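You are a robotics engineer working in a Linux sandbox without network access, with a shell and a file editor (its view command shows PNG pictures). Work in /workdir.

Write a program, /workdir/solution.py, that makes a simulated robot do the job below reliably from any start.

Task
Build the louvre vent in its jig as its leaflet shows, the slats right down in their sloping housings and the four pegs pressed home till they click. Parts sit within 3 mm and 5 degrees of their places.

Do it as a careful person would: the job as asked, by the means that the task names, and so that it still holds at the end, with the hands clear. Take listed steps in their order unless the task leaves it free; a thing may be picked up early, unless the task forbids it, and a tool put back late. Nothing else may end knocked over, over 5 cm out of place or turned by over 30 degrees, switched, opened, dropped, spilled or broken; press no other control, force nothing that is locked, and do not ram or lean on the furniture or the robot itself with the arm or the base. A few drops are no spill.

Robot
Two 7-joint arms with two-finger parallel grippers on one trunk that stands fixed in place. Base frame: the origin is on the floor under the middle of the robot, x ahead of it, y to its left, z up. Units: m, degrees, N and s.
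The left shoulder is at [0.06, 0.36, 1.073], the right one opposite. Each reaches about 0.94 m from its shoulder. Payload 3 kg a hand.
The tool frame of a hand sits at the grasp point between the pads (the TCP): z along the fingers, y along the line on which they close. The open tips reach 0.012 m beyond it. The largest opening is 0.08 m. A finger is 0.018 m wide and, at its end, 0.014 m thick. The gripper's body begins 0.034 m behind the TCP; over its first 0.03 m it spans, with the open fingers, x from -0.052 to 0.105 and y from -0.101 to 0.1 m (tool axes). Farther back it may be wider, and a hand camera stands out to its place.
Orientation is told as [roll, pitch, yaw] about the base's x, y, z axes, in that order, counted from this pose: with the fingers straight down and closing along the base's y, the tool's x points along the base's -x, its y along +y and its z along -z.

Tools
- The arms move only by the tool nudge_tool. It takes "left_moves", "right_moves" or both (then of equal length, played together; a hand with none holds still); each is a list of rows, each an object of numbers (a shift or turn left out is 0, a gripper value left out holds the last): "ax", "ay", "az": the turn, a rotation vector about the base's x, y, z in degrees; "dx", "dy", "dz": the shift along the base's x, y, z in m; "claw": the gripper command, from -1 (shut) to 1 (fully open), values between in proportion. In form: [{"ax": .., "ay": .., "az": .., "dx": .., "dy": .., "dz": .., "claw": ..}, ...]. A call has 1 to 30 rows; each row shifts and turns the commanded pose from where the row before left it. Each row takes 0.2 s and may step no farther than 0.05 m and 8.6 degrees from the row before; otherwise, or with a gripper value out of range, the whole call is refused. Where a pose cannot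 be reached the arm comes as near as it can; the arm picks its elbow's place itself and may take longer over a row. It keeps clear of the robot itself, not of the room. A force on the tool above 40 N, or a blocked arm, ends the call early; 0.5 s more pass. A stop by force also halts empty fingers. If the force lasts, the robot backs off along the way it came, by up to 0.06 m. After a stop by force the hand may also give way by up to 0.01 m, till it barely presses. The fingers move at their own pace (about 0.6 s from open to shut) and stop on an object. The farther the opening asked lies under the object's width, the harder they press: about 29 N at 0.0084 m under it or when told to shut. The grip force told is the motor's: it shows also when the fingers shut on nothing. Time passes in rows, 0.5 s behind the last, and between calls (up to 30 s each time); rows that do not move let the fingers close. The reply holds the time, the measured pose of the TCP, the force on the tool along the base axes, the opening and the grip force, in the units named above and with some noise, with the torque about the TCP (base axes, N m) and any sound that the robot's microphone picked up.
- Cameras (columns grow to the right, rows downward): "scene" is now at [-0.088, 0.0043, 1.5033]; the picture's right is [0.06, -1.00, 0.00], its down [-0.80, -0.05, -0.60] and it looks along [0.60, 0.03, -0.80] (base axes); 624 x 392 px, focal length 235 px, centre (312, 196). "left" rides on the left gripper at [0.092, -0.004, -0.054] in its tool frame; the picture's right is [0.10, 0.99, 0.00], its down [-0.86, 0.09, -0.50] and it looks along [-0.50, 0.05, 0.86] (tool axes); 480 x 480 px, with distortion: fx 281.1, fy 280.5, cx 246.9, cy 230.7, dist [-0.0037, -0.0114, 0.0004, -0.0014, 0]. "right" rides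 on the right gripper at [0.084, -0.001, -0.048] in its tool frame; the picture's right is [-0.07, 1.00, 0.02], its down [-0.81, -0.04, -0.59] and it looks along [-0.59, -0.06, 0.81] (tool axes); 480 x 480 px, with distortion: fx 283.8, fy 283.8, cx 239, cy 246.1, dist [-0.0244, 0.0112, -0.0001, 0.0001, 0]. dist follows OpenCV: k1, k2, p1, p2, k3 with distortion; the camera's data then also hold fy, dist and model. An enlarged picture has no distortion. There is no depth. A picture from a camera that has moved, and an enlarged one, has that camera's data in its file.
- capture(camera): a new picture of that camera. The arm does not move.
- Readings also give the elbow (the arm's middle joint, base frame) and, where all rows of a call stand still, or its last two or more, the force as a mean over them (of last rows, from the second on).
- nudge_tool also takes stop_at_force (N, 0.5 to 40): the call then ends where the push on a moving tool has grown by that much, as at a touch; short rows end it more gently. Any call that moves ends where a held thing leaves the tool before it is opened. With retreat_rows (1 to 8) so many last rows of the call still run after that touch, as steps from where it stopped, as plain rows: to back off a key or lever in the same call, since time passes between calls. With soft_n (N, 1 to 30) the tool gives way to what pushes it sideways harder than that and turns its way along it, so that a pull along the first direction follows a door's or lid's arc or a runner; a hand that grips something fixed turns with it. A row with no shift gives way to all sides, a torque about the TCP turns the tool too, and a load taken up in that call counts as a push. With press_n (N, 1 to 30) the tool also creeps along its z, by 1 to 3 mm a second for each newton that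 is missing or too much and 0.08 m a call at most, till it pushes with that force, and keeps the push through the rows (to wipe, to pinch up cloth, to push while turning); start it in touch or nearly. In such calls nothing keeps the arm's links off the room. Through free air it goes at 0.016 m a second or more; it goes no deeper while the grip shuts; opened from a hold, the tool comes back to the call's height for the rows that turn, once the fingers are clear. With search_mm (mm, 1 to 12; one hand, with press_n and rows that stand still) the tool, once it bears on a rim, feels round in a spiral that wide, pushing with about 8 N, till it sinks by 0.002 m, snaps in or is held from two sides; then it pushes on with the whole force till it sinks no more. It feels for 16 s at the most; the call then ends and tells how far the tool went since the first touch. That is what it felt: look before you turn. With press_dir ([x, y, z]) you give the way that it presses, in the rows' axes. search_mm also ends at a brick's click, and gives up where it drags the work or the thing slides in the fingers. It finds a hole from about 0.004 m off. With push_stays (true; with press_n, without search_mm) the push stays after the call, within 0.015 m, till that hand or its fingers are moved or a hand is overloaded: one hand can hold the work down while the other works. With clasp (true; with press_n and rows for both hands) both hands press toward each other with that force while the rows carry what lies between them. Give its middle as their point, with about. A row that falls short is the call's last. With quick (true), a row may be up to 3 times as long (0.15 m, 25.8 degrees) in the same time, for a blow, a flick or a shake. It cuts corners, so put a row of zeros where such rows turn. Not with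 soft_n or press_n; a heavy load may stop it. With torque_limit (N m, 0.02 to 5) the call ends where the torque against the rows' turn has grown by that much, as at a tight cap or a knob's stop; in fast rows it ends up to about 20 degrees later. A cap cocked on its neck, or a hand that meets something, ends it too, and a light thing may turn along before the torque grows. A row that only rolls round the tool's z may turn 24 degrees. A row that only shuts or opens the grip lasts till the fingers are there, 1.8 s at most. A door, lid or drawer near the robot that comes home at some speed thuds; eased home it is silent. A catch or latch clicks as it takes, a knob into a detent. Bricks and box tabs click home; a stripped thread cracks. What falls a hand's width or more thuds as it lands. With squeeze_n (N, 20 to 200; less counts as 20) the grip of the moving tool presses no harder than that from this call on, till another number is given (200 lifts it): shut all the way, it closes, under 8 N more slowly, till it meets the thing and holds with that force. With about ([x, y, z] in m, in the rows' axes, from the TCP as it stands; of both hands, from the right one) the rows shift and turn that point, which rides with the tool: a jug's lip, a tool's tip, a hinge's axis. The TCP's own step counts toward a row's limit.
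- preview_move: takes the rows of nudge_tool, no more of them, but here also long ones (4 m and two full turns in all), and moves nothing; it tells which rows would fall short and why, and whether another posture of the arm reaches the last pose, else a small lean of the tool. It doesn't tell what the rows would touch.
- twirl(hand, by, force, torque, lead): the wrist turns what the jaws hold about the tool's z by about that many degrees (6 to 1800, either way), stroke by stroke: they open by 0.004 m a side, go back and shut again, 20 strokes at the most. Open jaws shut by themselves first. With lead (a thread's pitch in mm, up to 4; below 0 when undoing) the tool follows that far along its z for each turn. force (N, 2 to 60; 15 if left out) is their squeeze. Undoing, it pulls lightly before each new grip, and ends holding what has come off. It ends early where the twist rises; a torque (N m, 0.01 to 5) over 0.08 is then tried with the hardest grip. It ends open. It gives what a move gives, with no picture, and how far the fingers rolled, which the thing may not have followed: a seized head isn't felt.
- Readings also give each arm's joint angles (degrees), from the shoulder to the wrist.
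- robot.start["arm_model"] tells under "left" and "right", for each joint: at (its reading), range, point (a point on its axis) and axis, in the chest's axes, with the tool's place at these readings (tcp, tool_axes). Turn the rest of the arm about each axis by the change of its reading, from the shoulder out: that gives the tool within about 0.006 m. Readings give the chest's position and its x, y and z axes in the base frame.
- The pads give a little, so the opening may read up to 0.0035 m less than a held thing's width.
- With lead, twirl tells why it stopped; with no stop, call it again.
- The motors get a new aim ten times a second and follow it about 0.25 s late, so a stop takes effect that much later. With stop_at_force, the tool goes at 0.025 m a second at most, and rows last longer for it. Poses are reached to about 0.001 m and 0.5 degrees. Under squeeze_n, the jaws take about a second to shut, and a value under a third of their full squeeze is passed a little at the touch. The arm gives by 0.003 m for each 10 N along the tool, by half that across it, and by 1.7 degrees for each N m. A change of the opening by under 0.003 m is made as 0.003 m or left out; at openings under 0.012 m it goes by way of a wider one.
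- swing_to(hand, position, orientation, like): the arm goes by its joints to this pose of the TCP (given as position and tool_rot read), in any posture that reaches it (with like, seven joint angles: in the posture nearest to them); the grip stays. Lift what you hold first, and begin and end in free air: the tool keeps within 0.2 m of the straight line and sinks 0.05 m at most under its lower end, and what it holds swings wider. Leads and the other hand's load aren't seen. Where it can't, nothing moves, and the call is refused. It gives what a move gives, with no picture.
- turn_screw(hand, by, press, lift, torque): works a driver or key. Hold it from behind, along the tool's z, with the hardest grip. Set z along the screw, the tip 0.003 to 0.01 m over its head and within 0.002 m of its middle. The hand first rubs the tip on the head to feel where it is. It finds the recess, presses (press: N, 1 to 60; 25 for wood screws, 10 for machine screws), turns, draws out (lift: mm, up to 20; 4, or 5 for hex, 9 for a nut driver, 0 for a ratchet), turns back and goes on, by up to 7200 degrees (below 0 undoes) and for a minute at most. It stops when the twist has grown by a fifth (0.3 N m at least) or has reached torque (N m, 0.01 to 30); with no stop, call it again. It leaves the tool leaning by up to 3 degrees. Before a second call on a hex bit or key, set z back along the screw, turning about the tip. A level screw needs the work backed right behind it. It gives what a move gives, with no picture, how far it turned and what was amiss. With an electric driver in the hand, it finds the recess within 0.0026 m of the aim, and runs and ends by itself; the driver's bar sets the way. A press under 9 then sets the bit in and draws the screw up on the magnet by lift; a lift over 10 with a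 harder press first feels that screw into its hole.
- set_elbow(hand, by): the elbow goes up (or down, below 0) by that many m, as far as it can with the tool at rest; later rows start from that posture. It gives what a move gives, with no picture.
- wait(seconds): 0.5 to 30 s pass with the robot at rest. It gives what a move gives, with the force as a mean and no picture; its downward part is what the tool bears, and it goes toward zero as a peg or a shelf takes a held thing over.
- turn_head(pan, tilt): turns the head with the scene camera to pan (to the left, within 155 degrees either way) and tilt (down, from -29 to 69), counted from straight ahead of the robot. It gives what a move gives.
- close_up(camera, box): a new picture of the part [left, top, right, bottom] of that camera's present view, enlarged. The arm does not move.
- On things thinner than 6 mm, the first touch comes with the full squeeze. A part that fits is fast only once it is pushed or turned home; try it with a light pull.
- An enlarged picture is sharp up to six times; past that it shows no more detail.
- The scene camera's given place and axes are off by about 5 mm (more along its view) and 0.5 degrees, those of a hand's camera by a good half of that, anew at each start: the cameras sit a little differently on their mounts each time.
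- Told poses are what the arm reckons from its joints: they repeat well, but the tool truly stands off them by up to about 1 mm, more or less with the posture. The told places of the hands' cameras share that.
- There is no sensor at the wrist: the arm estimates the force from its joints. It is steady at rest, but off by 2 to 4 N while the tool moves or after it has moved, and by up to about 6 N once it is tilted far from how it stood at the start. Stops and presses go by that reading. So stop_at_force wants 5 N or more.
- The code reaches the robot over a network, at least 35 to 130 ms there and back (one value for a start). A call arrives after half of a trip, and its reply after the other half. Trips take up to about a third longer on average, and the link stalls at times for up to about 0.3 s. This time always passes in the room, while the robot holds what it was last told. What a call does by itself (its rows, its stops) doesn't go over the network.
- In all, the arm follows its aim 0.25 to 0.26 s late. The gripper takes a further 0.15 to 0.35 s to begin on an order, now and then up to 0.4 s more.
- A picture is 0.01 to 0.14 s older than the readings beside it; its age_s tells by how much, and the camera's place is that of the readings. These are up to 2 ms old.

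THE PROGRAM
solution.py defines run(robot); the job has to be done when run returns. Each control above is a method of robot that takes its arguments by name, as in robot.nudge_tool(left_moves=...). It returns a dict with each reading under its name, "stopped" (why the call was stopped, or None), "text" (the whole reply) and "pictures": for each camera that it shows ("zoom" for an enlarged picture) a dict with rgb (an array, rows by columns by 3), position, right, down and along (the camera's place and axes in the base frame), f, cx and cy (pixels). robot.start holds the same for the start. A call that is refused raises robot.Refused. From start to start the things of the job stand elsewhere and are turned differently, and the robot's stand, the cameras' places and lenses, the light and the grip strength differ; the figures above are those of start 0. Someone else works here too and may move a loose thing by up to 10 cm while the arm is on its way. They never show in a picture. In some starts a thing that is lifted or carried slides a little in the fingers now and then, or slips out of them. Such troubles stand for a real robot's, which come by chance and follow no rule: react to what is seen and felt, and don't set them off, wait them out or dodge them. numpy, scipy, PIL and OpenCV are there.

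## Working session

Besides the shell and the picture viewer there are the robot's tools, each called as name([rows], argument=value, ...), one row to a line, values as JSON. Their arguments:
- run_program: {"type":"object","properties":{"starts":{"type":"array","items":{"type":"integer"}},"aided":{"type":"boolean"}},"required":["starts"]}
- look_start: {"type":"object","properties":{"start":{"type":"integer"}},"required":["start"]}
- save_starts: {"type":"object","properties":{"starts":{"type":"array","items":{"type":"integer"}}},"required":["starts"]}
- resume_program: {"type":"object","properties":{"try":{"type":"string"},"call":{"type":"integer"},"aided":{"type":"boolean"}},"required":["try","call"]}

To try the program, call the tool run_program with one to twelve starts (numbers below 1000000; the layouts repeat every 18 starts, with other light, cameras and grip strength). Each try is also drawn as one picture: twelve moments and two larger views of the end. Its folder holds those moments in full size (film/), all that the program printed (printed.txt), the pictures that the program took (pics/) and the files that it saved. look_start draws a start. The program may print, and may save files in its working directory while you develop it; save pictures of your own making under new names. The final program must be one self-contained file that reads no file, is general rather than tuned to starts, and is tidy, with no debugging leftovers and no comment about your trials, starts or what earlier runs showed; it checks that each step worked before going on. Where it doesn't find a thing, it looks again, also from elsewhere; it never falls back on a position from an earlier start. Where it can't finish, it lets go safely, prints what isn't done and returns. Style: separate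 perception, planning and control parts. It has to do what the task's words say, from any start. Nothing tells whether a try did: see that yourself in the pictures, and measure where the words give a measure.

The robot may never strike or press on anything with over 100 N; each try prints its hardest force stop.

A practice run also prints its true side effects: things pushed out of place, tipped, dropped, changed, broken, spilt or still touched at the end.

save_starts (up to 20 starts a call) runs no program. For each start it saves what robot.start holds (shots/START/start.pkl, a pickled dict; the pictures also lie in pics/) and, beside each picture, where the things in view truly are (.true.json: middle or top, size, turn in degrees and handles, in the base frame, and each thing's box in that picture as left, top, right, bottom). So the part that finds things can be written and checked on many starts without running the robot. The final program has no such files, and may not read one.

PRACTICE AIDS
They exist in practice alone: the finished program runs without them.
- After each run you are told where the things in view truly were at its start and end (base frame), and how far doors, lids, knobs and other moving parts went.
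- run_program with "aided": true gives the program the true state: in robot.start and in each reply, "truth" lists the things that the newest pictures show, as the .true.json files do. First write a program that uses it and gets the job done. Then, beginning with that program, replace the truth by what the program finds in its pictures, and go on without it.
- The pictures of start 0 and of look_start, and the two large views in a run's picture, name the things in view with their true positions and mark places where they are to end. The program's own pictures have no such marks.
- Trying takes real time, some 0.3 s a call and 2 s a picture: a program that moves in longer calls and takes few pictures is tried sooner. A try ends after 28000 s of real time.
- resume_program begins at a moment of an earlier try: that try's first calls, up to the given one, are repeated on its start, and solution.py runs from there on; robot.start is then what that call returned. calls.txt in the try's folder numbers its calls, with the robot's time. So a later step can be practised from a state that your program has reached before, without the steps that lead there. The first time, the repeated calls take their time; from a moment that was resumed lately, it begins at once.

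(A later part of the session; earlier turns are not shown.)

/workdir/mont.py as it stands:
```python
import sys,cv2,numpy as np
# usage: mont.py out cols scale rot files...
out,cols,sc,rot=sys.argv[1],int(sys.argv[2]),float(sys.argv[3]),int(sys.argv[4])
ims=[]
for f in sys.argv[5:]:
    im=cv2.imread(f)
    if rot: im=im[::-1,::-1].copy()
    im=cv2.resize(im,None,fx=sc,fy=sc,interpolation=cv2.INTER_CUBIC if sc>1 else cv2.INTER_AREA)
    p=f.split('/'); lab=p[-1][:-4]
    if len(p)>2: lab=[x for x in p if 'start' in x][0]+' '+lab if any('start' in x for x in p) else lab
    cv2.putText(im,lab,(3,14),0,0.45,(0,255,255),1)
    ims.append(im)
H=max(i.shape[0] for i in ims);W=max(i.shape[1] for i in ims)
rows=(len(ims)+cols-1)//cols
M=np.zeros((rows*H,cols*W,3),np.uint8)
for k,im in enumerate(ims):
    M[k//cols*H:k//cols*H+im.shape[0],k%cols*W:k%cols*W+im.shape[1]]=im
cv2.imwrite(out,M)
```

```bash
cd /workdir; cat $(ls -d runs/*| tail -1)/log.txt
```

```text
tip swing 4.8 [0.5651, 0.0914, 0.838] [0.0, -0.1, 93.8] [-1.1, -1.0, -0.4] [0.15, -0.02, 0.01] [11.1, 46.5, 35.9, 95.3, -34.0, 49.5, -32.5] None []
   touch 11.1 [0.565, 0.0911, 0.7424] [0.0, -0.2, 93.6] [-0.5, -0.4, -0.6] [0.09, 0.06, 0.25] [15.4, 56.5, 30.1, 91.6, -38.1, 42.4, -30.5] stopped in row 23 (right hand): the force on the tool changed by as much as was asked; the commanded pose now lies on the row's line, as far along as the tool got []
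roll40 swing 14.8 [0.5621, 0.1311, 0.8781] [39.9, 0.0, 3.4] [-0.7, 1.9, 0.5] [-0.04, 0.22, 0.12] [-1.3, 47.0, 46.9, 108.7, 11.1, 15.8, 15.4] None []
   touch 21.0 [0.5629, 0.1314, 0.7633] [39.8, -0.2, 3.6] [-1.4, 1.9, 0.6] [-0.02, -0.03, 0.05] [3.1, 61.4, 42.1, 102.7, 8.6, 9.1, 9.7] stopped in row 22 (right hand): the force on the tool changed by as much as was asked; the commanded pose now lies on the row's line, as far along as the tool got []
roll25 swing 24.2 [0.5629, 0.1298, 0.857] [25.1, 0.2, 3.5] [-0.2, -0.6, -0.7] [0.0, 0.11, 0.11] [15.8, 41.4, 28.8, 103.5, 5.8, 25.0, 27.5] None []
   touch 30.1 [0.5625, 0.1304, 0.747] [25.1, 0.1, 3.6] [-0.1, 0.9, -0.1] [0.01, 0.12, 0.17] [19.3, 54.9, 25.3, 98.3, 5.0, 17.1, 24.1] stopped in row 21 (right hand): the force on the tool changed by as much as was asked; the commanded pose now lies on the row's line, as far along as the tool got []
camdown45 swing 34.4 [0.5628, 0.1307, 0.878] [0.0, -44.8, 93.4] [-0.4, 1.7, 1.5] [-0.18, 0.11, 0.06] [-16.4, 64.8, 61.0, 108.1, -33.0, 16.1, -47.2] None []
   touch 40.3 [0.5631, 0.1309, 0.7623] [0.1, -44.7, 93.2] [-0.6, 1.4, 0.8] [-0.06, 0.1, 0.19] [-10.3, 76.0, 52.8, 101.1, -35.3, 10.4, -52.5] stopped in row 20 (right hand): the force on the tool changed by as much as was asked; the commanded pose now lies on the row's line, as far along as the tool got []
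camdown30 swing 43.1 [0.5626, 0.131, 0.8675] [0.2, -30.1, 93.5] [-1.8, 0.7, 0.4] [-0.01, -0.05, 0.1] [-7.3, 55.3, 53.4, 103.8, -32.3, 25.8, -40.1] None []
   touch 49.9 [0.5621, 0.1309, 0.7452] [0.1, -30.2, 93.5] [-0.2, 1.7, 0.4] [0.04, 0.01, 0.11] [0.1, 67.1, 43.5, 97.5, -35.8, 17.5, -42.3] stopped in row 25 (right hand): the force on the tool changed by as much as was asked; the commanded pose now lies on the row's line, as far along as the tool got []
camdown60 swing 53.2 [0.5624, 0.1304, 0.9075] [0.2, -60.1, 93.3] [-0.9, 1.7, 1.3] [-0.14, 0.1, 0.13] [-24.2, 76.0, 69.2, 111.6, -28.9, 10.5, -59.3] None []
   touch 58.8 [0.5624, 0.1308, 0.7898] [0.2, -59.9, 93.2] [0.3, 2.1, 2.7] [-0.19, 0.29, 0.23] [-20.3, 88.2, 62.7, 104.6, -31.7, 8.0, -67.7] stopped in row 19 (right hand): the force on the tool changed by as much as was asked; the commanded pose now lies on the row's line, as far along as the tool got []
leaflet swing 64.5 [0.5592, 0.1798, 0.8979] [0.0, 0.1, 3.6] [-0.9, 0.7, -1.4] [0.0, 0.02, -0.2] [3.2, 84.5, 87.7, 73.5, -84.0, 89.4, 72.9] None []
   touch 69.3 [0.5597, 0.1795, 0.8011] [0.1, 0.1, 3.7] [-0.4, 0.1, -1.2] [0.07, -0.09, 0.03] [5.5, 83.3, 72.8, 72.8, -78.1, 75.7, 72.1] stopped in row 15 (right hand): the force on the tool changed by as much as was asked; the commanded pose now lies on the row's line, as far along as the tool got []
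leaflet2 swing 72.5 [0.5585, 0.1999, 0.9278] [-0.1, 0.1, 3.7] [-0.8, 1.2, -2.1] [-0.13, 0.02, 0.21] [15.1, 60.2, 55.7, 69.1, -48.2, 73.9, 64.9] None []
   touch 76.7 [0.5584, 0.1996, 0.835] [0.2, 0.0, 3.7] [-0.3, -0.1, -1.0] [-0.13, 0.12, -0.04] [16.9, 66.1, 50.3, 70.3, -50.4, 65.4, 65.8] stopped in row 12 (right hand): the force on the tool changed by as much as was asked; the commanded pose now lies on the row's line, as far along as the tool got []
via swing 85.4 [0.5681, 0.0412, 1.0279] [-0.2, 0.0, -86.6] [-0.1, -0.1, -1.7] [-0.01, 0.11, 0.02] [-20.4, 75.0, 98.2, 93.4, -74.2, 97.0, -198.3] None []
camup55 swing 92.2 [0.563, 0.1311, 0.8675] [-0.3, 55.0, -86.6] [-1.3, 2.0, 1.9] [-0.2, 0.16, 0.14] [2.2, 46.6, 43.4, 105.3, 61.9, 21.3, 58.5] None []
   touch 98.8 [0.5625, 0.1304, 0.7468] [-0.1, 54.9, -86.5] [-0.8, 0.7, 2.2] [-0.18, -0.04, 0.11] [4.5, 63.4, 41.8, 96.8, 62.9, 17.2, 47.0] stopped in row 24 (right hand): the force on the tool changed by as much as was asked; the commanded pose now lies on the row's line, as far along as the tool got []
camup65 swing 101.7 [0.5624, 0.131, 0.8682] [0.1, 64.9, -86.3] [0.4, 2.2, 2.1] [-0.26, 0.31, 0.21] [-2.3, 50.2, 46.6, 104.5, 74.3, 26.2, 43.2] None []
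   touch 107.5 [0.5623, 0.1307, 0.758] [0.0, 64.7, -86.4] [-0.3, 1.5, 2.9] [-0.14, 0.14, 0.26] [1.3, 64.5, 42.8, 96.4, 74.3, 25.4, 34.1] stopped in row 20 (right hand): the force on the tool changed by as much as was asked; the commanded pose now lies on the row's line, as far along as the tool got []
camup45 swing 110.8 [0.5622, 0.1314, 0.8681] [0.0, 45.1, -86.3] [-1.0, 0.5, 0.8] [0.09, 0.16, 0.04] [21.7, 38.2, 22.1, 104.2, 62.8, 26.4, 68.1] None []
   touch 117.8 [0.5625, 0.1308, 0.7452] [0.0, 45.2, -86.4] [-0.1, 1.6, 2.3] [-0.25, 0.14, 0.26] [20.8, 55.0, 24.3, 95.8, 67.2, 21.0, 55.8] stopped in row 26 (right hand): the force on the tool changed by as much as was asked; the commanded pose now lies on the row's line, as far along as the tool got []
```

```bash
mkdir -p /workdir/dev/src; cd /workdir/dev
cat > src/a_geometry.py <<'E'
"""Builds the louvre vent in its jig: two stiles, four slats, two rails, four pegs.

The file has five parts: geometry (shapes of the things), perception (finding them in pictures),
planning (grips, postures and free paths), control (moving the arms) and the job itself.
Poses are 4 x 4 matrices in the base frame, in m; shapes are drawn in mm and scaled to the kit at hand.
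"""
import itertools
from dataclasses import dataclass

import cv2
import numpy as np
from scipy.spatial.transform import Rotation

# ======================================================================================================
# Geometry
# ======================================================================================================

MM = 0.001
X, Y, Z = np.eye(3)


def frame(rotation=None, origin=(0, 0, 0)):
    pose = np.eye(4)
    if rotation is not None:
        pose[:3, :3] = rotation
    pose[:3, 3] = origin
    return pose


def shift(vector):
    return frame(None, vector)


def turn(axis, degrees):
    return frame(cv2.Rodrigues(np.asarray(axis, float) * np.radians(degrees))[0])


def twist(values):
    """The pose for three shifts and a rotation vector."""
    return frame(cv2.Rodrigues(np.array(values[3:6], float))[0], values[:3])


def inverse(pose):
    return np.linalg.inv(pose)


def apply(pose, points):
    return np.asarray(points) @ pose[:3, :3].T + pose[:3, 3]


def unit(vectors):
    return vectors / (np.linalg.norm(vectors, axis=-1, keepdims=True) + 1e-12)


def dot(a, b):
    return (a * b).sum(-1)


def rotation_between(a, b):
    """The rotation vector, in base axes, that turns pose a like pose b."""
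    return Rotation.from_matrix(b[:3, :3] @ a[:3, :3].T).as_rotvec()


def distance(a, b):
    return float(np.linalg.norm(a[:3, 3] - b[:3, 3]))


def angle(a, b):
    return float(np.degrees(np.linalg.norm(rotation_between(a, b))))


def heading(vector):
    return float(np.degrees(np.arctan2(vector[1], vector[0])))


class Boxes:
    """A set of oriented boxes."""

    def __init__(self, poses=(), halves=()):
        self.poses = np.reshape(poses, (-1, 4, 4))
        self.halves = np.reshape(halves, (-1, 3))

    @classmethod
    def spanning(cls, *corner_pairs, scale=1.0):
        pairs = np.array(corner_pairs, float) * scale
        return cls([shift(middle) for middle in pairs.mean(1)], np.abs(pairs[:, 1] - pairs[:, 0]) / 2)

    def __add__(self, other):
        return Boxes(np.concatenate([self.poses, other.poses]), np.concatenate([self.halves, other.halves]))

    def moved(self, pose):
        return Boxes(pose @ self.poses, self.halves)

    def grown(self, margin):
        return Boxes(self.poses, self.halves + margin)

    def corners(self):
        local = self.halves[:, None] * np.array(list(itertools.product((-1, 1), repeat=3)))
        return local @ self.poses[:, :3, :3].transpose(0, 2, 1) + self.poses[:, None, :3, 3]

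    def distance_to(self, points):
        """Signed distance from each point to the nearest box."""
        flat = np.reshape(points, (-1, 3))
        over = np.abs((flat[None] - self.poses[:, None, :3, 3]) @ self.poses[:, :3, :3]) - self.halves[:, None]
        signed = np.linalg.norm(np.maximum(over, 0), axis=2) + np.minimum(over.max(2), 0)
        return signed.min(0, initial=1.0).reshape(np.shape(points)[:-1])

    def hide(self, points, eye):
        """Which of the points lie behind a box, seen from the eye."""
        start = (points[None] - self.poses[:, None, :3, 3]) @ self.poses[:, :3, :3]
        ray = (eye - points)[None] @ self.poses[:, :3, :3] + 1e-12
        low, high = (-self.halves[:, None] - start) / ray, (self.halves[:, None] - start) / ray
        enter, leave = np.minimum(low, high).max(2), np.maximum(low, high).min(2)
        return ((enter < leave) & (leave > 0) & (enter < 1)).any(0)

    def gaps(self, poses, others, far=0.03):
        """For each pose of these boxes, the gap to the nearest of the others (by separating axes)."""
        placed = np.reshape(poses, (-1, 1, 4, 4)) @ self.poses
        result = np.full(len(placed), far)
        centres = placed[..., :3, 3].reshape(-1, 3)
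        radii = np.tile(np.linalg.norm(self.halves, axis=1), len(placed))
        for other, half in zip(others.poses, others.halves):
            local = (centres - other[:3, 3]) @ other[:3, :3]
            near = np.flatnonzero(np.linalg.norm(np.maximum(np.abs(local) - half, 0), axis=1) < radii + far)
            if not len(near):
                continue
            which, box = np.divmod(near, len(self.poses))
            own = placed[which, box, :3, :3].transpose(0, 2, 1) @ other[:3, :3]
            offset, size = local[near], self.halves[box]
            gap = np.maximum((np.abs(offset) - half - (np.abs(own) * size[..., None]).sum(1)).max(1),
                             (np.abs(dot(own, offset[:, None])) - size - np.abs(own) @ half).max(1))
            close = gap < far
            axes = np.cross(own[close][:, :, None], np.eye(3)).reshape(-1, 9, 3)
            axes = unit(axes + 1e-9)
            reach = dot(np.abs(axes @ own[close].transpose(0, 2, 1)), size[close][:, None]) + np.abs(axes) @ half
            across = (np.abs(dot(axes, offset[close][:, None])) - reach).max(1)
            np.minimum.at(result, which[close], np.maximum(gap[close], across))
        return result

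E
cat > src/d_kinematics.py <<'E'

# ======================================================================================================
# Planning
# ======================================================================================================

def _spin(angles, first, second):
    """Rotation matrices that turn axis `first` toward axis `second`."""
    matrices = np.zeros(np.shape(angles) + (3, 3))
    matrices[..., 3 - first - second, 3 - first - second] = 1
    matrices[..., first, first] = matrices[..., second, second] = np.cos(angles)
    matrices[..., second, first] = np.sin(angles)
    matrices[..., first, second] = -np.sin(angles)
    return matrices


def _about_z(angles):
    return _spin(angles, 0, 1)


def _about_y(angles):
    return _spin(angles, 2, 0)


class Kinematics:
    """One arm, whose joints turn about z, y, z, y, z, y, z when it is stretched upward."""

    def __init__(self, model, chest):
        carried, points, axes = chest, [], []
        for point, axis, reading in zip(np.array(model['point']), model['axis'], model['at']):
            points.append(apply(carried, point))
            axes.append(carried[:3, :3] @ axis)
            carried = carried @ shift(point) @ turn(unit(np.array(axis)), -reading) @ shift(-point)
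        tool = carried @ frame(np.transpose(model['tool_axes']), model['tcp'])
        self.signs = np.sign(np.sum(axes, axis=1))
        self.limits = np.array(model['range'])
        self.shoulder = points[1]
        self.upper, self.fore, self.hand = points[3] - points[1], points[5] - points[3], tool[:3, 3] - points[5]
        self.tool_axes = Rotation.from_matrix(tool[:3, :3]).as_matrix()

    def forward(self, joints):
        """Tool poses, and spheres (centres, radii) that cover the links, for rows of joint angles."""
        a = np.radians(np.reshape(joints, (-1, 7)) * self.signs).T
        upper = _about_z(a[0]) @ _about_y(a[1]) @ _about_z(a[2])
        bent = upper @ _about_y(a[3])
        fore = bent @ _about_z(a[4])
        head = fore @ _about_y(a[5])
        elbow = self.shoulder + upper @ self.upper
        wrist = elbow + bent @ self.fore
        poses = np.tile(np.eye(4), (len(elbow), 1, 1))
        poses[:, :3, :3] = head @ _about_z(a[6]) @ self.tool_axes
        poses[:, :3, 3] = wrist + head @ self.hand
        spheres = [(self.shoulder + upper @ (0, 0, 0.22), 0.065), (wrist + fore @ (0, 0, -0.30), 0.065),
                   (wrist + fore @ (0, 0, -0.22), 0.065), (wrist, 0.06),
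                   (wrist + head @ (self.hand[0], 0, -0.03), 0.055), (wrist + head @ (self.hand[0], 0, 0.05), 0.055)]
        for side in (-1, 1):
            spheres += [(elbow + upper @ (0, side * 0.055, 0), 0.06), (wrist + fore @ (0, side * 0.075, 0), 0.055),
                        (wrist + fore @ (0, side * 0.05, -0.16), 0.05), (wrist + fore @ (0, side * 0.07, -0.08), 0.05)]
        return poses, np.stack([s[0] for s in spheres], 1), np.array([s[1] for s in spheres])

    def solutions(self, poses, step):
        """All postures for the poses, with the last joint tried every `step` degrees: (pose index, joints)."""
        last = np.radians(np.arange(self.limits[6, 0] + 8, self.limits[6, 1] - 8, step) * self.signs[6])
        head = (poses[:, :3, :3] @ self.tool_axes.T)[:, None] @ _about_z(-last)
        span = poses[:, None, :3, 3] - head @ self.hand - self.shoulder
        lengths = np.linalg.norm([self.upper, self.fore], axis=1)
        cosine = (dot(span, span) - lengths @ lengths) / (2 * lengths.prod())
        bend = (np.arctan2(self.upper[0], self.upper[2]) - np.arctan2(self.fore[0], self.fore[2])
                + np.arccos(np.clip(cosine, -1, 1)))
        in_fore = _about_y(-bend) @ self.upper + self.fore
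        in_head = (head * span[..., None]).sum(-2)
        square = in_fore[..., 0] ** 2 - in_head[..., 1] ** 2
        index, tried = np.nonzero((np.abs(cosine) < 1) & (square > 0))
        head, bend, in_fore, in_head, square = (v[index, tried] for v in (head, bend, in_fore, in_head, square))
        found = []
        for across in (np.sqrt(square), -np.sqrt(square)):
            pitch = np.arctan2(across, in_fore[:, 2]) - np.arctan2(in_head[:, 0], in_head[:, 2])
            roll = np.arctan2(0, in_fore[:, 0]) - np.arctan2(in_head[:, 1], across)
            m = head @ _about_y(-pitch) @ _about_z(-roll) @ _about_y(-bend)
            for s in (1, -1):
                found.append(np.stack([np.arctan2(s * m[:, 1, 2], s * m[:, 0, 2]),
                                       s * np.arccos(np.clip(m[:, 2, 2], -1, 1)),
                                       np.arctan2(s * m[:, 2, 1], -s * m[:, 2, 0]), bend, roll, pitch, last[tried]], 1))
        middle = self.limits.mean(1)
        joints = (np.degrees(np.concatenate(found)) * self.signs - middle + 180) % 360 - 180 + middle
        inside = self.slack(joints).min(1) > 6
        return np.tile(index, 4)[inside], joints[inside]

    def slack(self, joints):
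        return np.minimum(joints - self.limits[:, 0], self.limits[:, 1] - joints)

    def strain(self, joints):
        """How awkward postures are: near a joint's limit, twisted, stretched, or with the wrist folded."""
        return ((np.maximum(0, 1 - self.slack(joints) / 25) ** 2).sum(1) * 3
                + (joints[:, 2] / 70) ** 2 + (joints[:, 4] / 110) ** 2 + (joints[:, 0] / 150) ** 2
                + (np.maximum(0, 62 - joints[:, 3]) / 15) ** 2 + (np.maximum(0, joints[:, 5] - 100) / 20) ** 2)

E
cat > t_kin.py <<'E'
import pickle,time
exec(open('src/a_geometry.py').read());exec(open('src/d_kinematics.py').read())
np.set_printoptions(precision=4,suppress=True,linewidth=150)
d=pickle.load(open('../shots/0/start.pkl','rb'))
for h,q in (('left',[-4.3,-34.0,-9.0,131.8,-5.2,81.9,-11.0]),('right',[-20.3,88.2,62.7,104.6,-31.7,8.0,-67.7])):
    k=Kinematics(d['arm_model'][h],frame(np.transpose(d['chest axes']),d['chest position']))
    print(k.signs,k.upper,k.fore,k.hand)
    P=k.forward(q)[0];print(P[0,:3,3],Rotation.from_matrix(P[0,:3,:3]@np.diag([-1,1,-1])).as_euler('xyz',degrees=True))
    t=time.time();i,J=k.solutions(np.repeat(P,200,0),4);print(time.time()-t,len(i));J=J[i==0]
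    print(np.abs(k.forward(J)[0]-P).max(),J[np.argmin(k.strain(J))],k.strain(J).min())
E
python3 t_kin.py
cat > ../solution.py <<'E'
import numpy as np, json
def run(robot):
    s=robot.start
    L=np.array(s['left_position']);R=np.array(s['right_position'])
    dl=np.array([(L[0]-.06)*-.2,(L[1]-.36)*-.2,1.24-L[2]])/12; dr=(np.array([.38,-.33,1.22])-R)/12
    row=lambda d:dict(dx=float(d[0]),dy=float(d[1]),dz=float(d[2]))
    r=robot.nudge_tool(left_moves=[row(dl)]*12,right_moves=[row(dr)]*12)
    print([l for l in r['text'].split('\n') if ':' not in l] or '',end='')
    r=robot.capture(camera='scene');p=r['pictures']['scene'];json.dump(r['truth'],open('truth.json','w'))
    t=[t for t in r['truth'] if t['name']=='louvre vent leaflet'][0];a=np.radians(t['yaw']);c,s_=np.cos(a),np.sin(a)
    def uv(P):
        d=np.array(P)-p['position'];return np.stack([p['cx']+p['f']*(d@p['right'])/(d@p['along']),p['cy']+p['f']*(d@p['down'])/(d@p['along'])],1)
    q=uv([[t['centre'][0]+c*x-s_*(y-.22),t['centre'][1]+s_*x+c*(y-.22),.73] for x in(-.38,.42) for y in(-.28,.2)])
    lo,hi=q.min(0),q.max(0);m=(lo+hi)/2
    robot.close_up(camera='scene',box=[int(m[0]-170),int(m[1]-110),int(m[0]+170),int(m[1]+104)])
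    w=int(p['f']*.5);h=int(w*392/624);n=np.ceil((hi-lo)/[w-2,h-2]).astype(int)
    for i in range(n[0]):
        for j in range(n[1]):
            x=int(m[0]+(i-n[0]/2)*(w-2));y=int(m[1]+(j-n[1]/2)*(h-2))
            robot.close_up(camera='scene',box=[x,y,x+w,y+h])
E
```

```text
[-1.  1. -1.  1. -1.  1. -1.] [0.0825 0.0001 0.316 ] [-0.0825 -0.0001  0.384 ] [-0.088  -0.      0.2071]
[0.4193 0.4645 1.2008] [0.123  0.0139 0.0205]
0.037721872329711914 11200
3.3083198344663334e-05 [ -8.9555 -33.6799  -5.4623 131.839   -3.1885  81.7247 -13.    ] 0.01049378125564581
[1. 1. 1. 1. 1. 1. 1.] [ 0.0825 -0.      0.316 ] [-0.0826  0.      0.3839] [-0.0881  0.      0.207 ]
[0.5627 0.1302 0.7896] [  0.1316 -59.8694  93.3212]
0.011913776397705078 7200
6.096635698504826e-07 [  12.4711   52.4331   29.7771   98.8709   82.4407   30.4808 -141.    ] 0.7495578663055399
```

run_program(starts=[0,1,2,3,4,5,6,7,8], aided=true)

```text
start 0: the program crashed; ended at 3 s after 2 calls; force stops 0; side effects: none; picture: runs/010_start0/film.png
truly, at the start (base frame, m): left stile middle [0.363, 0.069, 0.738], turned -18.0 degrees; lapped rail middle [0.387, -0.118, 0.738], turned -5.0 degrees; right stile middle [0.282, 0.158, 0.738], turned -4.0 degrees; lapped rail middle [0.784, 0.027, 0.738], turned -179.0 degrees; cedar slat middle [0.781, 0.088, 0.742], turned 7.0 degrees; cedar slat middle [0.78, 0.127, 0.742], turned 4.0 degrees; cedar slat middle [0.776, 0.155, 0.742], turned 4.0 degrees; cedar slat middle [0.773, 0.198, 0.742], turned 4.0 degrees; oak peg middle [0.562, -0.076, 0.724], turned -112.0 degrees; oak peg middle [0.744, -0.072, 0.724], turned -97.0 degrees; oak peg middle [0.818, -0.034, 0.724], turned 103.0 degrees; oak peg middle [0.843, -0.099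, 0.724], turned -110.0 degrees; louvre vent leaflet middle [0.551, 0.309, 0.854], turned 4.0 degrees; manifold leaflet middle [0.537, 0.531, 0.854], turned -176.0 degrees
truly, at the end (base frame, m): left stile middle [0.363, 0.069, 0.738], turned -18.0 degrees; lapped rail middle [0.387, -0.118, 0.738], turned -5.0 degrees; right stile middle [0.282, 0.158, 0.738], turned -4.0 degrees; lapped rail middle [0.784, 0.027, 0.738], turned -179.0 degrees; cedar slat middle [0.781, 0.088, 0.742], turned 7.0 degrees; cedar slat middle [0.78, 0.127, 0.742], turned 4.0 degrees; cedar slat middle [0.776, 0.155, 0.742], turned 4.0 degrees; cedar slat middle [0.773, 0.198, 0.742], turned 4.0 degrees; oak peg middle [0.562, -0.076, 0.724], turned -112.0 degrees; oak peg middle [0.744, -0.072, 0.724], turned -97.0 degrees; oak peg middle [0.818, -0.034, 0.724], turned 103.0 degrees; oak peg middle [0.843, -0.099, 0.724], turned -110.0 degrees
Traceback (most recent call last):
  File "solution.py", line 10, in run
    t=[t for t in r['truth'] if t['name']=='louvre vent leaflet'][0];a=np.radians(t['yaw']);c,s_=np.cos(a),np.sin(a)
      ~~~~~~~~~~~~~~~~~~~~~~~~~~~~~~~~~~~~~~~~~~~~~~~~~~~~~~~~~~~^^^
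IndexError: list index out of range

start 1: the program crashed; ended at 3 s after 2 calls; force stops 0; side effects: none; picture: runs/010_start1/film.png
truly, at the start (base frame, m): left stile middle [0.62, -0.001, 0.736], turned -99.0 degrees; lapped rail middle [0.444, -0.05, 0.736], turned -18.0 degrees; right stile middle [0.298, 0.12, 0.736], turned 7.0 degrees; lapped rail middle [0.364, 0.121, 0.736], turned -84.0 degrees; cedar slat middle [0.787, 0.155, 0.74], turned 9.0 degrees; cedar slat middle [0.781, 0.199, 0.74], turned 9.0 degrees; cedar slat middle [0.774, 0.243, 0.74], turned 9.0 degrees; cedar slat middle [0.767, 0.287, 0.74], turned 9.0 degrees; oak peg middle [0.703, 0.035, 0.722], turned -23.0 degrees; oak peg middle [0.711, 0.104, 0.722], turned -70.0 degrees; oak peg middle [0.847, 0.063, 0.722], turned 31.0 degrees; oak peg middle [0.873, 0.132, 0.722], turned 125.0 degrees; louvre vent leaflet middle [0.536, 0.376, 0.85], turned 9.0 degrees; manifold leaflet middle [0.502, 0.596, 0.85], turned -171.0 degrees
truly, at the end (base frame, m): left stile middle [0.62, -0.001, 0.736], turned -99.0 degrees; lapped rail middle [0.444, -0.05, 0.736], turned -18.0 degrees; right stile middle [0.298, 0.12, 0.736], turned 7.0 degrees; lapped rail middle [0.364, 0.121, 0.736], turned -84.0 degrees; cedar slat middle [0.787, 0.155, 0.74], turned 9.0 degrees; cedar slat middle [0.781, 0.199, 0.74], turned 9.0 degrees; cedar slat middle [0.774, 0.243, 0.74], turned 9.0 degrees; cedar slat middle [0.767, 0.287, 0.74], turned 9.0 degrees; oak peg middle [0.703, 0.035, 0.722], turned -23.0 degrees; oak peg middle [0.711, 0.104, 0.722], turned -70.0 degrees; oak peg middle [0.847, 0.063, 0.722], turned 31.0 degrees; oak peg middle [0.873, 0.132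, 0.722], turned 125.0 degrees
Traceback (most recent call last):
  File "solution.py", line 10, in run
    t=[t for t in r['truth'] if t['name']=='louvre vent leaflet'][0];a=np.radians(t['yaw']);c,s_=np.cos(a),np.sin(a)
      ~~~~~~~~~~~~~~~~~~~~~~~~~~~~~~~~~~~~~~~~~~~~~~~~~~~~~~~~~~~^^^
IndexError: list index out of range

start 2: the program crashed; ended at 3 s after 2 calls; force stops 0; side effects: none; picture: runs/010_start2/film.png
truly, at the start (base frame, m): left stile middle [0.438, 0.181, 0.739], turned -175.0 degrees; lapped rail middle [0.398, 0.015, 0.739], turned -176.0 degrees; right stile middle [0.602, 0.052, 0.739], turned -86.0 degrees; lapped rail middle [0.354, 0.155, 0.739], turned -87.0 degrees; cedar slat middle [0.788, 0.177, 0.738], turned 3.0 degrees; cedar slat middle [0.776, 0.25, 0.743], turned 8.0 degrees; cedar slat middle [0.77, 0.294, 0.743], turned 8.0 degrees; cedar slat middle [0.764, 0.338, 0.743], turned 8.0 degrees; oak peg middle [0.737, 0.019, 0.725], turned -128.0 degrees; oak peg middle [0.749, 0.103, 0.725], turned -123.0 degrees; oak peg middle [0.901, 0.2, 0.725], turned -125.0 degrees; oak peg middle [0.836, 0.084, 0.725], turned -137.0 degrees; louvre vent leaflet middle [0.534, 0.43, 0.854], turned 8.0 degrees; manifold leaflet middle [0.505, 0.651, 0.854], turned -172.0 degrees
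truly, at the end (base frame, m): left stile middle [0.438, 0.181, 0.739], turned -175.0 degrees; lapped rail middle [0.398, 0.015, 0.739], turned -176.0 degrees; right stile middle [0.602, 0.052, 0.739], turned -86.0 degrees; lapped rail middle [0.354, 0.155, 0.739], turned -87.0 degrees; cedar slat middle [0.788, 0.177, 0.738], turned 3.0 degrees; cedar slat middle [0.776, 0.25, 0.743], turned 8.0 degrees; cedar slat middle [0.77, 0.294, 0.743], turned 8.0 degrees; cedar slat middle [0.764, 0.338, 0.743], turned 8.0 degrees; oak peg middle [0.737, 0.019, 0.725], turned -128.0 degrees; oak peg middle [0.749, 0.103, 0.725], turned -123.0 degrees; oak peg middle [0.901, 0.2, 0.725], turned -125.0 degrees; oak peg middle [0.836, 0.084, 0.725], turned -137.0 degrees
Traceback (most recent call last):
  File "solution.py", line 10, in run
    t=[t for t in r['truth'] if t['name']=='louvre vent leaflet'][0];a=np.radians(t['yaw']);c,s_=np.cos(a),np.sin(a)
      ~~~~~~~~~~~~~~~~~~~~~~~~~~~~~~~~~~~~~~~~~~~~~~~~~~~~~~~~~~~^^^
IndexError: list index out of range

start 3: the program crashed; ended at 3 s after 2 calls; force stops 0; side effects: none; picture: runs/010_start3/film.png
truly, at the start (base frame, m): left stile middle [0.485, 0.095, 0.733], turned -71.0 degrees; lapped rail middle [0.45, 0.202, 0.733], turned -102.0 degrees; right stile middle [0.311, 0.325, 0.733], turned 10.0 degrees; lapped rail middle [0.65, 0.154, 0.734], turned -122.0 degrees; cedar slat middle [0.812, 0.319, 0.737], turned 11.0 degrees; cedar slat middle [0.803, 0.377, 0.737], turned 13.0 degrees; cedar slat middle [0.795, 0.403, 0.737], turned 11.0 degrees; cedar slat middle [0.79, 0.428, 0.737], turned 12.0 degrees; oak peg middle [0.776, 0.194, 0.719], turned -71.0 degrees; oak peg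 middle [0.723, 0.285, 0.719], turned 5.0 degrees; oak peg middle [0.881, 0.186, 0.719], turned -99.0 degrees; oak peg middle [0.887, 0.307, 0.719], turned 153.0 degrees; louvre vent leaflet middle [0.551, 0.525, 0.836], turned 11.0 degrees
truly, at the end (base frame, m): left stile middle [0.485, 0.095, 0.733], turned -71.0 degrees; lapped rail middle [0.45, 0.202, 0.733], turned -102.0 degrees; right stile middle [0.311, 0.325, 0.733], turned 10.0 degrees; lapped rail middle [0.65, 0.154, 0.734], turned -122.0 degrees; cedar slat middle [0.812, 0.319, 0.737], turned 11.0 degrees; cedar slat middle [0.803, 0.377, 0.737], turned 13.0 degrees; cedar slat middle [0.795, 0.403, 0.737], turned 11.0 degrees; cedar slat middle [0.79, 0.428, 0.737], turned 12.0 degrees; oak peg middle [0.776, 0.194, 0.719], turned -71.0 degrees; oak peg middle [0.723, 0.285, 0.719], turned 5.0 degrees; oak peg middle [0.881, 0.186, 0.719], turned -99.0 degrees; oak peg middle [0.887, 0.307, 0.719], turned 153.0 degrees
Traceback (most recent call last):
  File "solution.py", line 10, in run
    t=[t for t in r['truth'] if t['name']=='louvre vent leaflet'][0];a=np.radians(t['yaw']);c,s_=np.cos(a),np.sin(a)
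      ~~~~~~~~~~~~~~~~~~~~~~~~~~~~~~~~~~~~~~~~~~~~~~~~~~~~~~~~~~~^^^
IndexError: list index out of range

start 4: the program crashed; ended at 3 s after 2 calls; force stops 0; side effects: none; picture: runs/010_start4/film.png
truly, at the start (base frame, m): left stile middle [0.378, 0.127, 0.738], turned -9.0 degrees; lapped rail middle [0.448, -0.069, 0.738], turned 174.0 degrees; right stile middle [0.279, 0.167, 0.738], turned -166.0 degrees; lapped rail middle [0.446, 0.05, 0.738], turned 90.0 degrees; cedar slat middle [0.784, 0.06, 0.737], turned -1.0 degrees; cedar slat middle [0.782, 0.122, 0.742], turned -2.0 degrees; cedar slat middle [0.783, 0.164, 0.742], turned -2.0 degrees; cedar slat middle [0.781, 0.191, 0.742], turned -1.0 degrees; oak peg middle [0.615, -0.068, 0.724], turned -38.0 degrees; oak peg middle [0.721, 0.01, 0.745], turned 127.0 degrees; oak peg middle [0.696, -0.081, 0.724], turned -56.0 degrees; oak peg middle [0.816, -0.024, 0.724], turned -141.0 degrees; louvre vent leaflet middle [0.572, 0.338, 0.853], turned -2.0 degrees; manifold leaflet middle [0.579, 0.56, 0.853], turned 178.0 degrees
truly, at the end (base frame, m): left stile middle [0.378, 0.127, 0.738], turned -9.0 degrees; lapped rail middle [0.448, -0.069, 0.738], turned 174.0 degrees; right stile middle [0.279, 0.167, 0.738], turned -166.0 degrees; lapped rail middle [0.446, 0.05, 0.738], turned 90.0 degrees; cedar slat middle [0.784, 0.06, 0.737], turned -1.0 degrees; cedar slat middle [0.782, 0.122, 0.742], turned -2.0 degrees; cedar slat middle [0.783, 0.164, 0.742], turned -2.0 degrees; cedar slat middle [0.781, 0.191, 0.742], turned -1.0 degrees; oak peg middle [0.615, -0.068, 0.724], turned -38.0 degrees; oak peg middle [0.721, 0.01, 0.745], turned 127.0 degrees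; oak peg middle [0.696, -0.081, 0.724], turned -56.0 degrees; oak peg middle [0.816, -0.024, 0.724], turned -141.0 degrees
Traceback (most recent call last):
  File "solution.py", line 10, in run
    t=[t for t in r['truth'] if t['name']=='louvre vent leaflet'][0];a=np.radians(t['yaw']);c,s_=np.cos(a),np.sin(a)
      ~~~~~~~~~~~~~~~~~~~~~~~~~~~~~~~~~~~~~~~~~~~~~~~~~~~~~~~~~~~^^^
IndexError: list index out of range

start 5: the program crashed; ended at 3 s after 2 calls; force stops 0; side effects: none; picture: runs/010_start5/film.png
truly, at the start (base frame, m): left stile middle [0.393, 0.102, 0.746], turned 9.0 degrees; lapped rail middle [0.504, -0.048, 0.746], turned 21.0 degrees; right stile middle [0.323, 0.043, 0.746], turned -165.0 degrees; lapped rail middle [0.669, -0.044, 0.747], turned -52.0 degrees; cedar slat middle [0.778, 0.117, 0.75], turned 7.0 degrees; cedar slat middle [0.773, 0.161, 0.75], turned 7.0 degrees; cedar slat middle [0.767, 0.204, 0.75], turned 7.0 degrees; cedar slat middle [0.761, 0.247, 0.75], turned 7.0 degrees; oak peg middle [0.756, -0.029, 0.732], turned 160.0 degrees; oak peg middle [0.835, -0.009, 0.732], turned 166.0 degrees; oak peg middle [0.849, 0.029, 0.732], turned 4.0 degrees; oak peg middle [0.882, 0.14, 0.732], turned -98.0 degrees; louvre vent leaflet middle [0.541, 0.344, 0.861], turned 8.0 degrees; manifold leaflet middle [0.503, 0.562, 0.861], turned -173.0 degrees
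truly, at the end (base frame, m): left stile middle [0.393, 0.102, 0.746], turned 9.0 degrees; lapped rail middle [0.504, -0.048, 0.746], turned 21.0 degrees; right stile middle [0.323, 0.043, 0.746], turned -165.0 degrees; lapped rail middle [0.669, -0.044, 0.747], turned -52.0 degrees; cedar slat middle [0.778, 0.117, 0.75], turned 7.0 degrees; cedar slat middle [0.773, 0.161, 0.75], turned 7.0 degrees; cedar slat middle [0.767, 0.204, 0.75], turned 7.0 degrees; cedar slat middle [0.761, 0.247, 0.75], turned 7.0 degrees; oak peg middle [0.756, -0.029, 0.732], turned 160.0 degrees; oak peg middle [0.835, -0.009, 0.732], turned 166.0 degrees; oak peg middle [0.849, 0.029, 0.732], turned 4.0 degrees; oak peg middle [0.882, 0.14, 0.732], turned -98.0 degrees
Traceback (most recent call last):
  File "solution.py", line 10, in run
    t=[t for t in r['truth'] if t['name']=='louvre vent leaflet'][0];a=np.radians(t['yaw']);c,s_=np.cos(a),np.sin(a)
      ~~~~~~~~~~~~~~~~~~~~~~~~~~~~~~~~~~~~~~~~~~~~~~~~~~~~~~~~~~~^^^
IndexError: list index out of range

start 6: the program crashed; ended at 3 s after 2 calls; force stops 0; side effects: none; picture: runs/010_start6/film.png
truly, at the start (base frame, m): left stile middle [0.413, 0.106, 0.736], turned -26.0 degrees; lapped rail middle [0.4, -0.08, 0.736], turned 11.0 degrees; right stile middle [0.308, 0.181, 0.736], turned 0.0 degrees; lapped rail middle [0.622, -0.091, 0.736], turned 4.0 degrees; cedar slat middle [0.793, 0.052, 0.739], turned -4.0 degrees; cedar slat middle [0.801, 0.112, 0.739], turned -6.0 degrees; cedar slat middle [0.799, 0.139, 0.739], turned -4.0 degrees; cedar slat middle [0.801, 0.183, 0.739], turned -4.0 degrees; oak peg middle [0.741, 0.021, 0.721], turned 163.0 degrees; oak peg middle [0.786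, -0.064, 0.721], turned 79.0 degrees; oak peg middle [0.819, -0.107, 0.721], turned 32.0 degrees; oak peg middle [0.856, -0.056, 0.721], turned -148.0 degrees; louvre vent leaflet middle [0.595, 0.32, 0.849], turned -4.0 degrees; manifold leaflet middle [0.609, 0.542, 0.849], turned 176.0 degrees
truly, at the end (base frame, m): left stile middle [0.413, 0.106, 0.736], turned -26.0 degrees; lapped rail middle [0.4, -0.08, 0.736], turned 11.0 degrees; right stile middle [0.308, 0.181, 0.736], turned 0.0 degrees; lapped rail middle [0.622, -0.091, 0.736], turned 4.0 degrees; cedar slat middle [0.793, 0.052, 0.739], turned -4.0 degrees; cedar slat middle [0.801, 0.112, 0.739], turned -6.0 degrees; cedar slat middle [0.799, 0.139, 0.739], turned -4.0 degrees; cedar slat middle [0.801, 0.183, 0.739], turned -4.0 degrees; oak peg middle [0.741, 0.021, 0.721], turned 163.0 degrees; oak peg middle [0.786, -0.064, 0.721], turned 79.0 degrees; oak peg middle [0.819, -0.107, 0.721], turned 32.0 degrees; oak peg middle [0.856, -0.056, 0.721], turned -148.0 degrees
Traceback (most recent call last):
  File "solution.py", line 10, in run
    t=[t for t in r['truth'] if t['name']=='louvre vent leaflet'][0];a=np.radians(t['yaw']);c,s_=np.cos(a),np.sin(a)
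      ~~~~~~~~~~~~~~~~~~~~~~~~~~~~~~~~~~~~~~~~~~~~~~~~~~~~~~~~~~~^^^
IndexError: list index out of range

start 7: the program crashed; ended at 3 s after 2 calls; force stops 0; side effects: none; picture: runs/010_start7/film.png
truly, at the start (base frame, m): left stile middle [0.453, 0.109, 0.735], turned 168.0 degrees; lapped rail middle [0.363, -0.067, 0.735], turned -32.0 degrees; right stile middle [0.341, 0.161, 0.735], turned 177.0 degrees; lapped rail middle [0.662, -0.083, 0.735], turned 178.0 degrees; cedar slat middle [0.816, 0.061, 0.739], turned -2.0 degrees; cedar slat middle [0.818, 0.123, 0.739], turned -4.0 degrees; cedar slat middle [0.819, 0.149, 0.739], turned -2.0 degrees; cedar slat middle [0.821, 0.193, 0.739], turned -2.0 degrees; oak peg middle [0.682, -0.037, 0.721], turned -107.0 degrees; oak peg middle [0.742, -0.032, 0.721], turned 89.0 degrees; oak peg middle [0.812, -0.075, 0.721], turned -91.0 degrees; oak peg middle [0.867, 0.016, 0.721], turned -54.0 degrees; louvre vent leaflet middle [0.61, 0.323, 0.85], turned -2.0 degrees; manifold leaflet middle [0.618, 0.546, 0.85], turned 178.0 degrees; brass bathroom bolt middle [0.925, -0.044, 0.737], turned -14.0 degrees
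truly, at the end (base frame, m): left stile middle [0.453, 0.109, 0.735], turned 168.0 degrees; lapped rail middle [0.363, -0.067, 0.735], turned -32.0 degrees; right stile middle [0.341, 0.161, 0.735], turned 177.0 degrees; lapped rail middle [0.662, -0.083, 0.735], turned 178.0 degrees; cedar slat middle [0.816, 0.061, 0.739], turned -2.0 degrees; cedar slat middle [0.818, 0.123, 0.739], turned -4.0 degrees; cedar slat middle [0.819, 0.149, 0.739], turned -2.0 degrees; cedar slat middle [0.821, 0.193, 0.739], turned -2.0 degrees; oak peg middle [0.682, -0.037, 0.721], turned -107.0 degrees; oak peg middle [0.742, -0.032, 0.721], turned 89.0 degrees; oak peg middle [0.812, -0.075, 0.721], turned -91.0 degrees; oak peg middle [0.867, 0.016, 0.721], turned -54.0 degrees
Traceback (most recent call last):
  File "solution.py", line 10, in run
    t=[t for t in r['truth'] if t['name']=='louvre vent leaflet'][0];a=np.radians(t['yaw']);c,s_=np.cos(a),np.sin(a)
      ~~~~~~~~~~~~~~~~~~~~~~~~~~~~~~~~~~~~~~~~~~~~~~~~~~~~~~~~~~~^^^
IndexError: list index out of range

start 8: the program crashed; ended at 3 s after 2 calls; force stops 0; side effects: none; picture: runs/010_start8/film.png
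truly, at the start (base frame, m): left stile middle [0.521, -0.013, 0.741], turned -47.0 degrees; lapped rail middle [0.476, -0.107, 0.741], turned 44.0 degrees; right stile middle [0.535, 0.135, 0.741], turned 146.0 degrees; lapped rail middle [0.588, -0.214, 0.741], turned -46.0 degrees; cedar slat middle [0.779, -0.284, 0.744], turned -48.0 degrees; cedar slat middle [0.812, -0.248, 0.744], turned -57.0 degrees; cedar slat middle [0.84, -0.229, 0.744], turned -48.0 degrees; cedar slat middle [0.87, -0.202, 0.744], turned -48.0 degrees; oak peg middle [0.614, -0.377, 0.727], turned -111.0 degrees; oak peg middle [0.868, -0.402, 0.727], turned -100.0 degrees; oak peg middle [0.714, -0.462, 0.727], turned -177.0 degrees; oak peg middle [0.761, -0.417, 0.727], turned -117.0 degrees
truly, at the end (base frame, m): left stile middle [0.521, -0.013, 0.741], turned -47.0 degrees; lapped rail middle [0.476, -0.107, 0.741], turned 44.0 degrees; right stile middle [0.535, 0.135, 0.741], turned 146.0 degrees; lapped rail middle [0.588, -0.214, 0.741], turned -46.0 degrees; cedar slat middle [0.779, -0.284, 0.744], turned -48.0 degrees; cedar slat middle [0.812, -0.248, 0.744], turned -57.0 degrees; cedar slat middle [0.84, -0.229, 0.744], turned -48.0 degrees; cedar slat middle [0.87, -0.202, 0.744], turned -48.0 degrees; oak peg middle [0.614, -0.377, 0.727], turned -111.0 degrees; oak peg middle [0.868, -0.402, 0.727], turned -100.0 degrees; oak peg middle [0.714, -0.462, 0.727], turned -177.0 degrees; oak peg middle [0.761, -0.417, 0.727], turned -117.0 degrees
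Traceback (most recent call last):
  File "solution.py", line 10, in run
    t=[t for t in r['truth'] if t['name']=='louvre vent leaflet'][0];a=np.radians(t['yaw']);c,s_=np.cos(a),np.sin(a)
      ~~~~~~~~~~~~~~~~~~~~~~~~~~~~~~~~~~~~~~~~~~~~~~~~~~~~~~~~~~~^^^
IndexError: list index out of range
```

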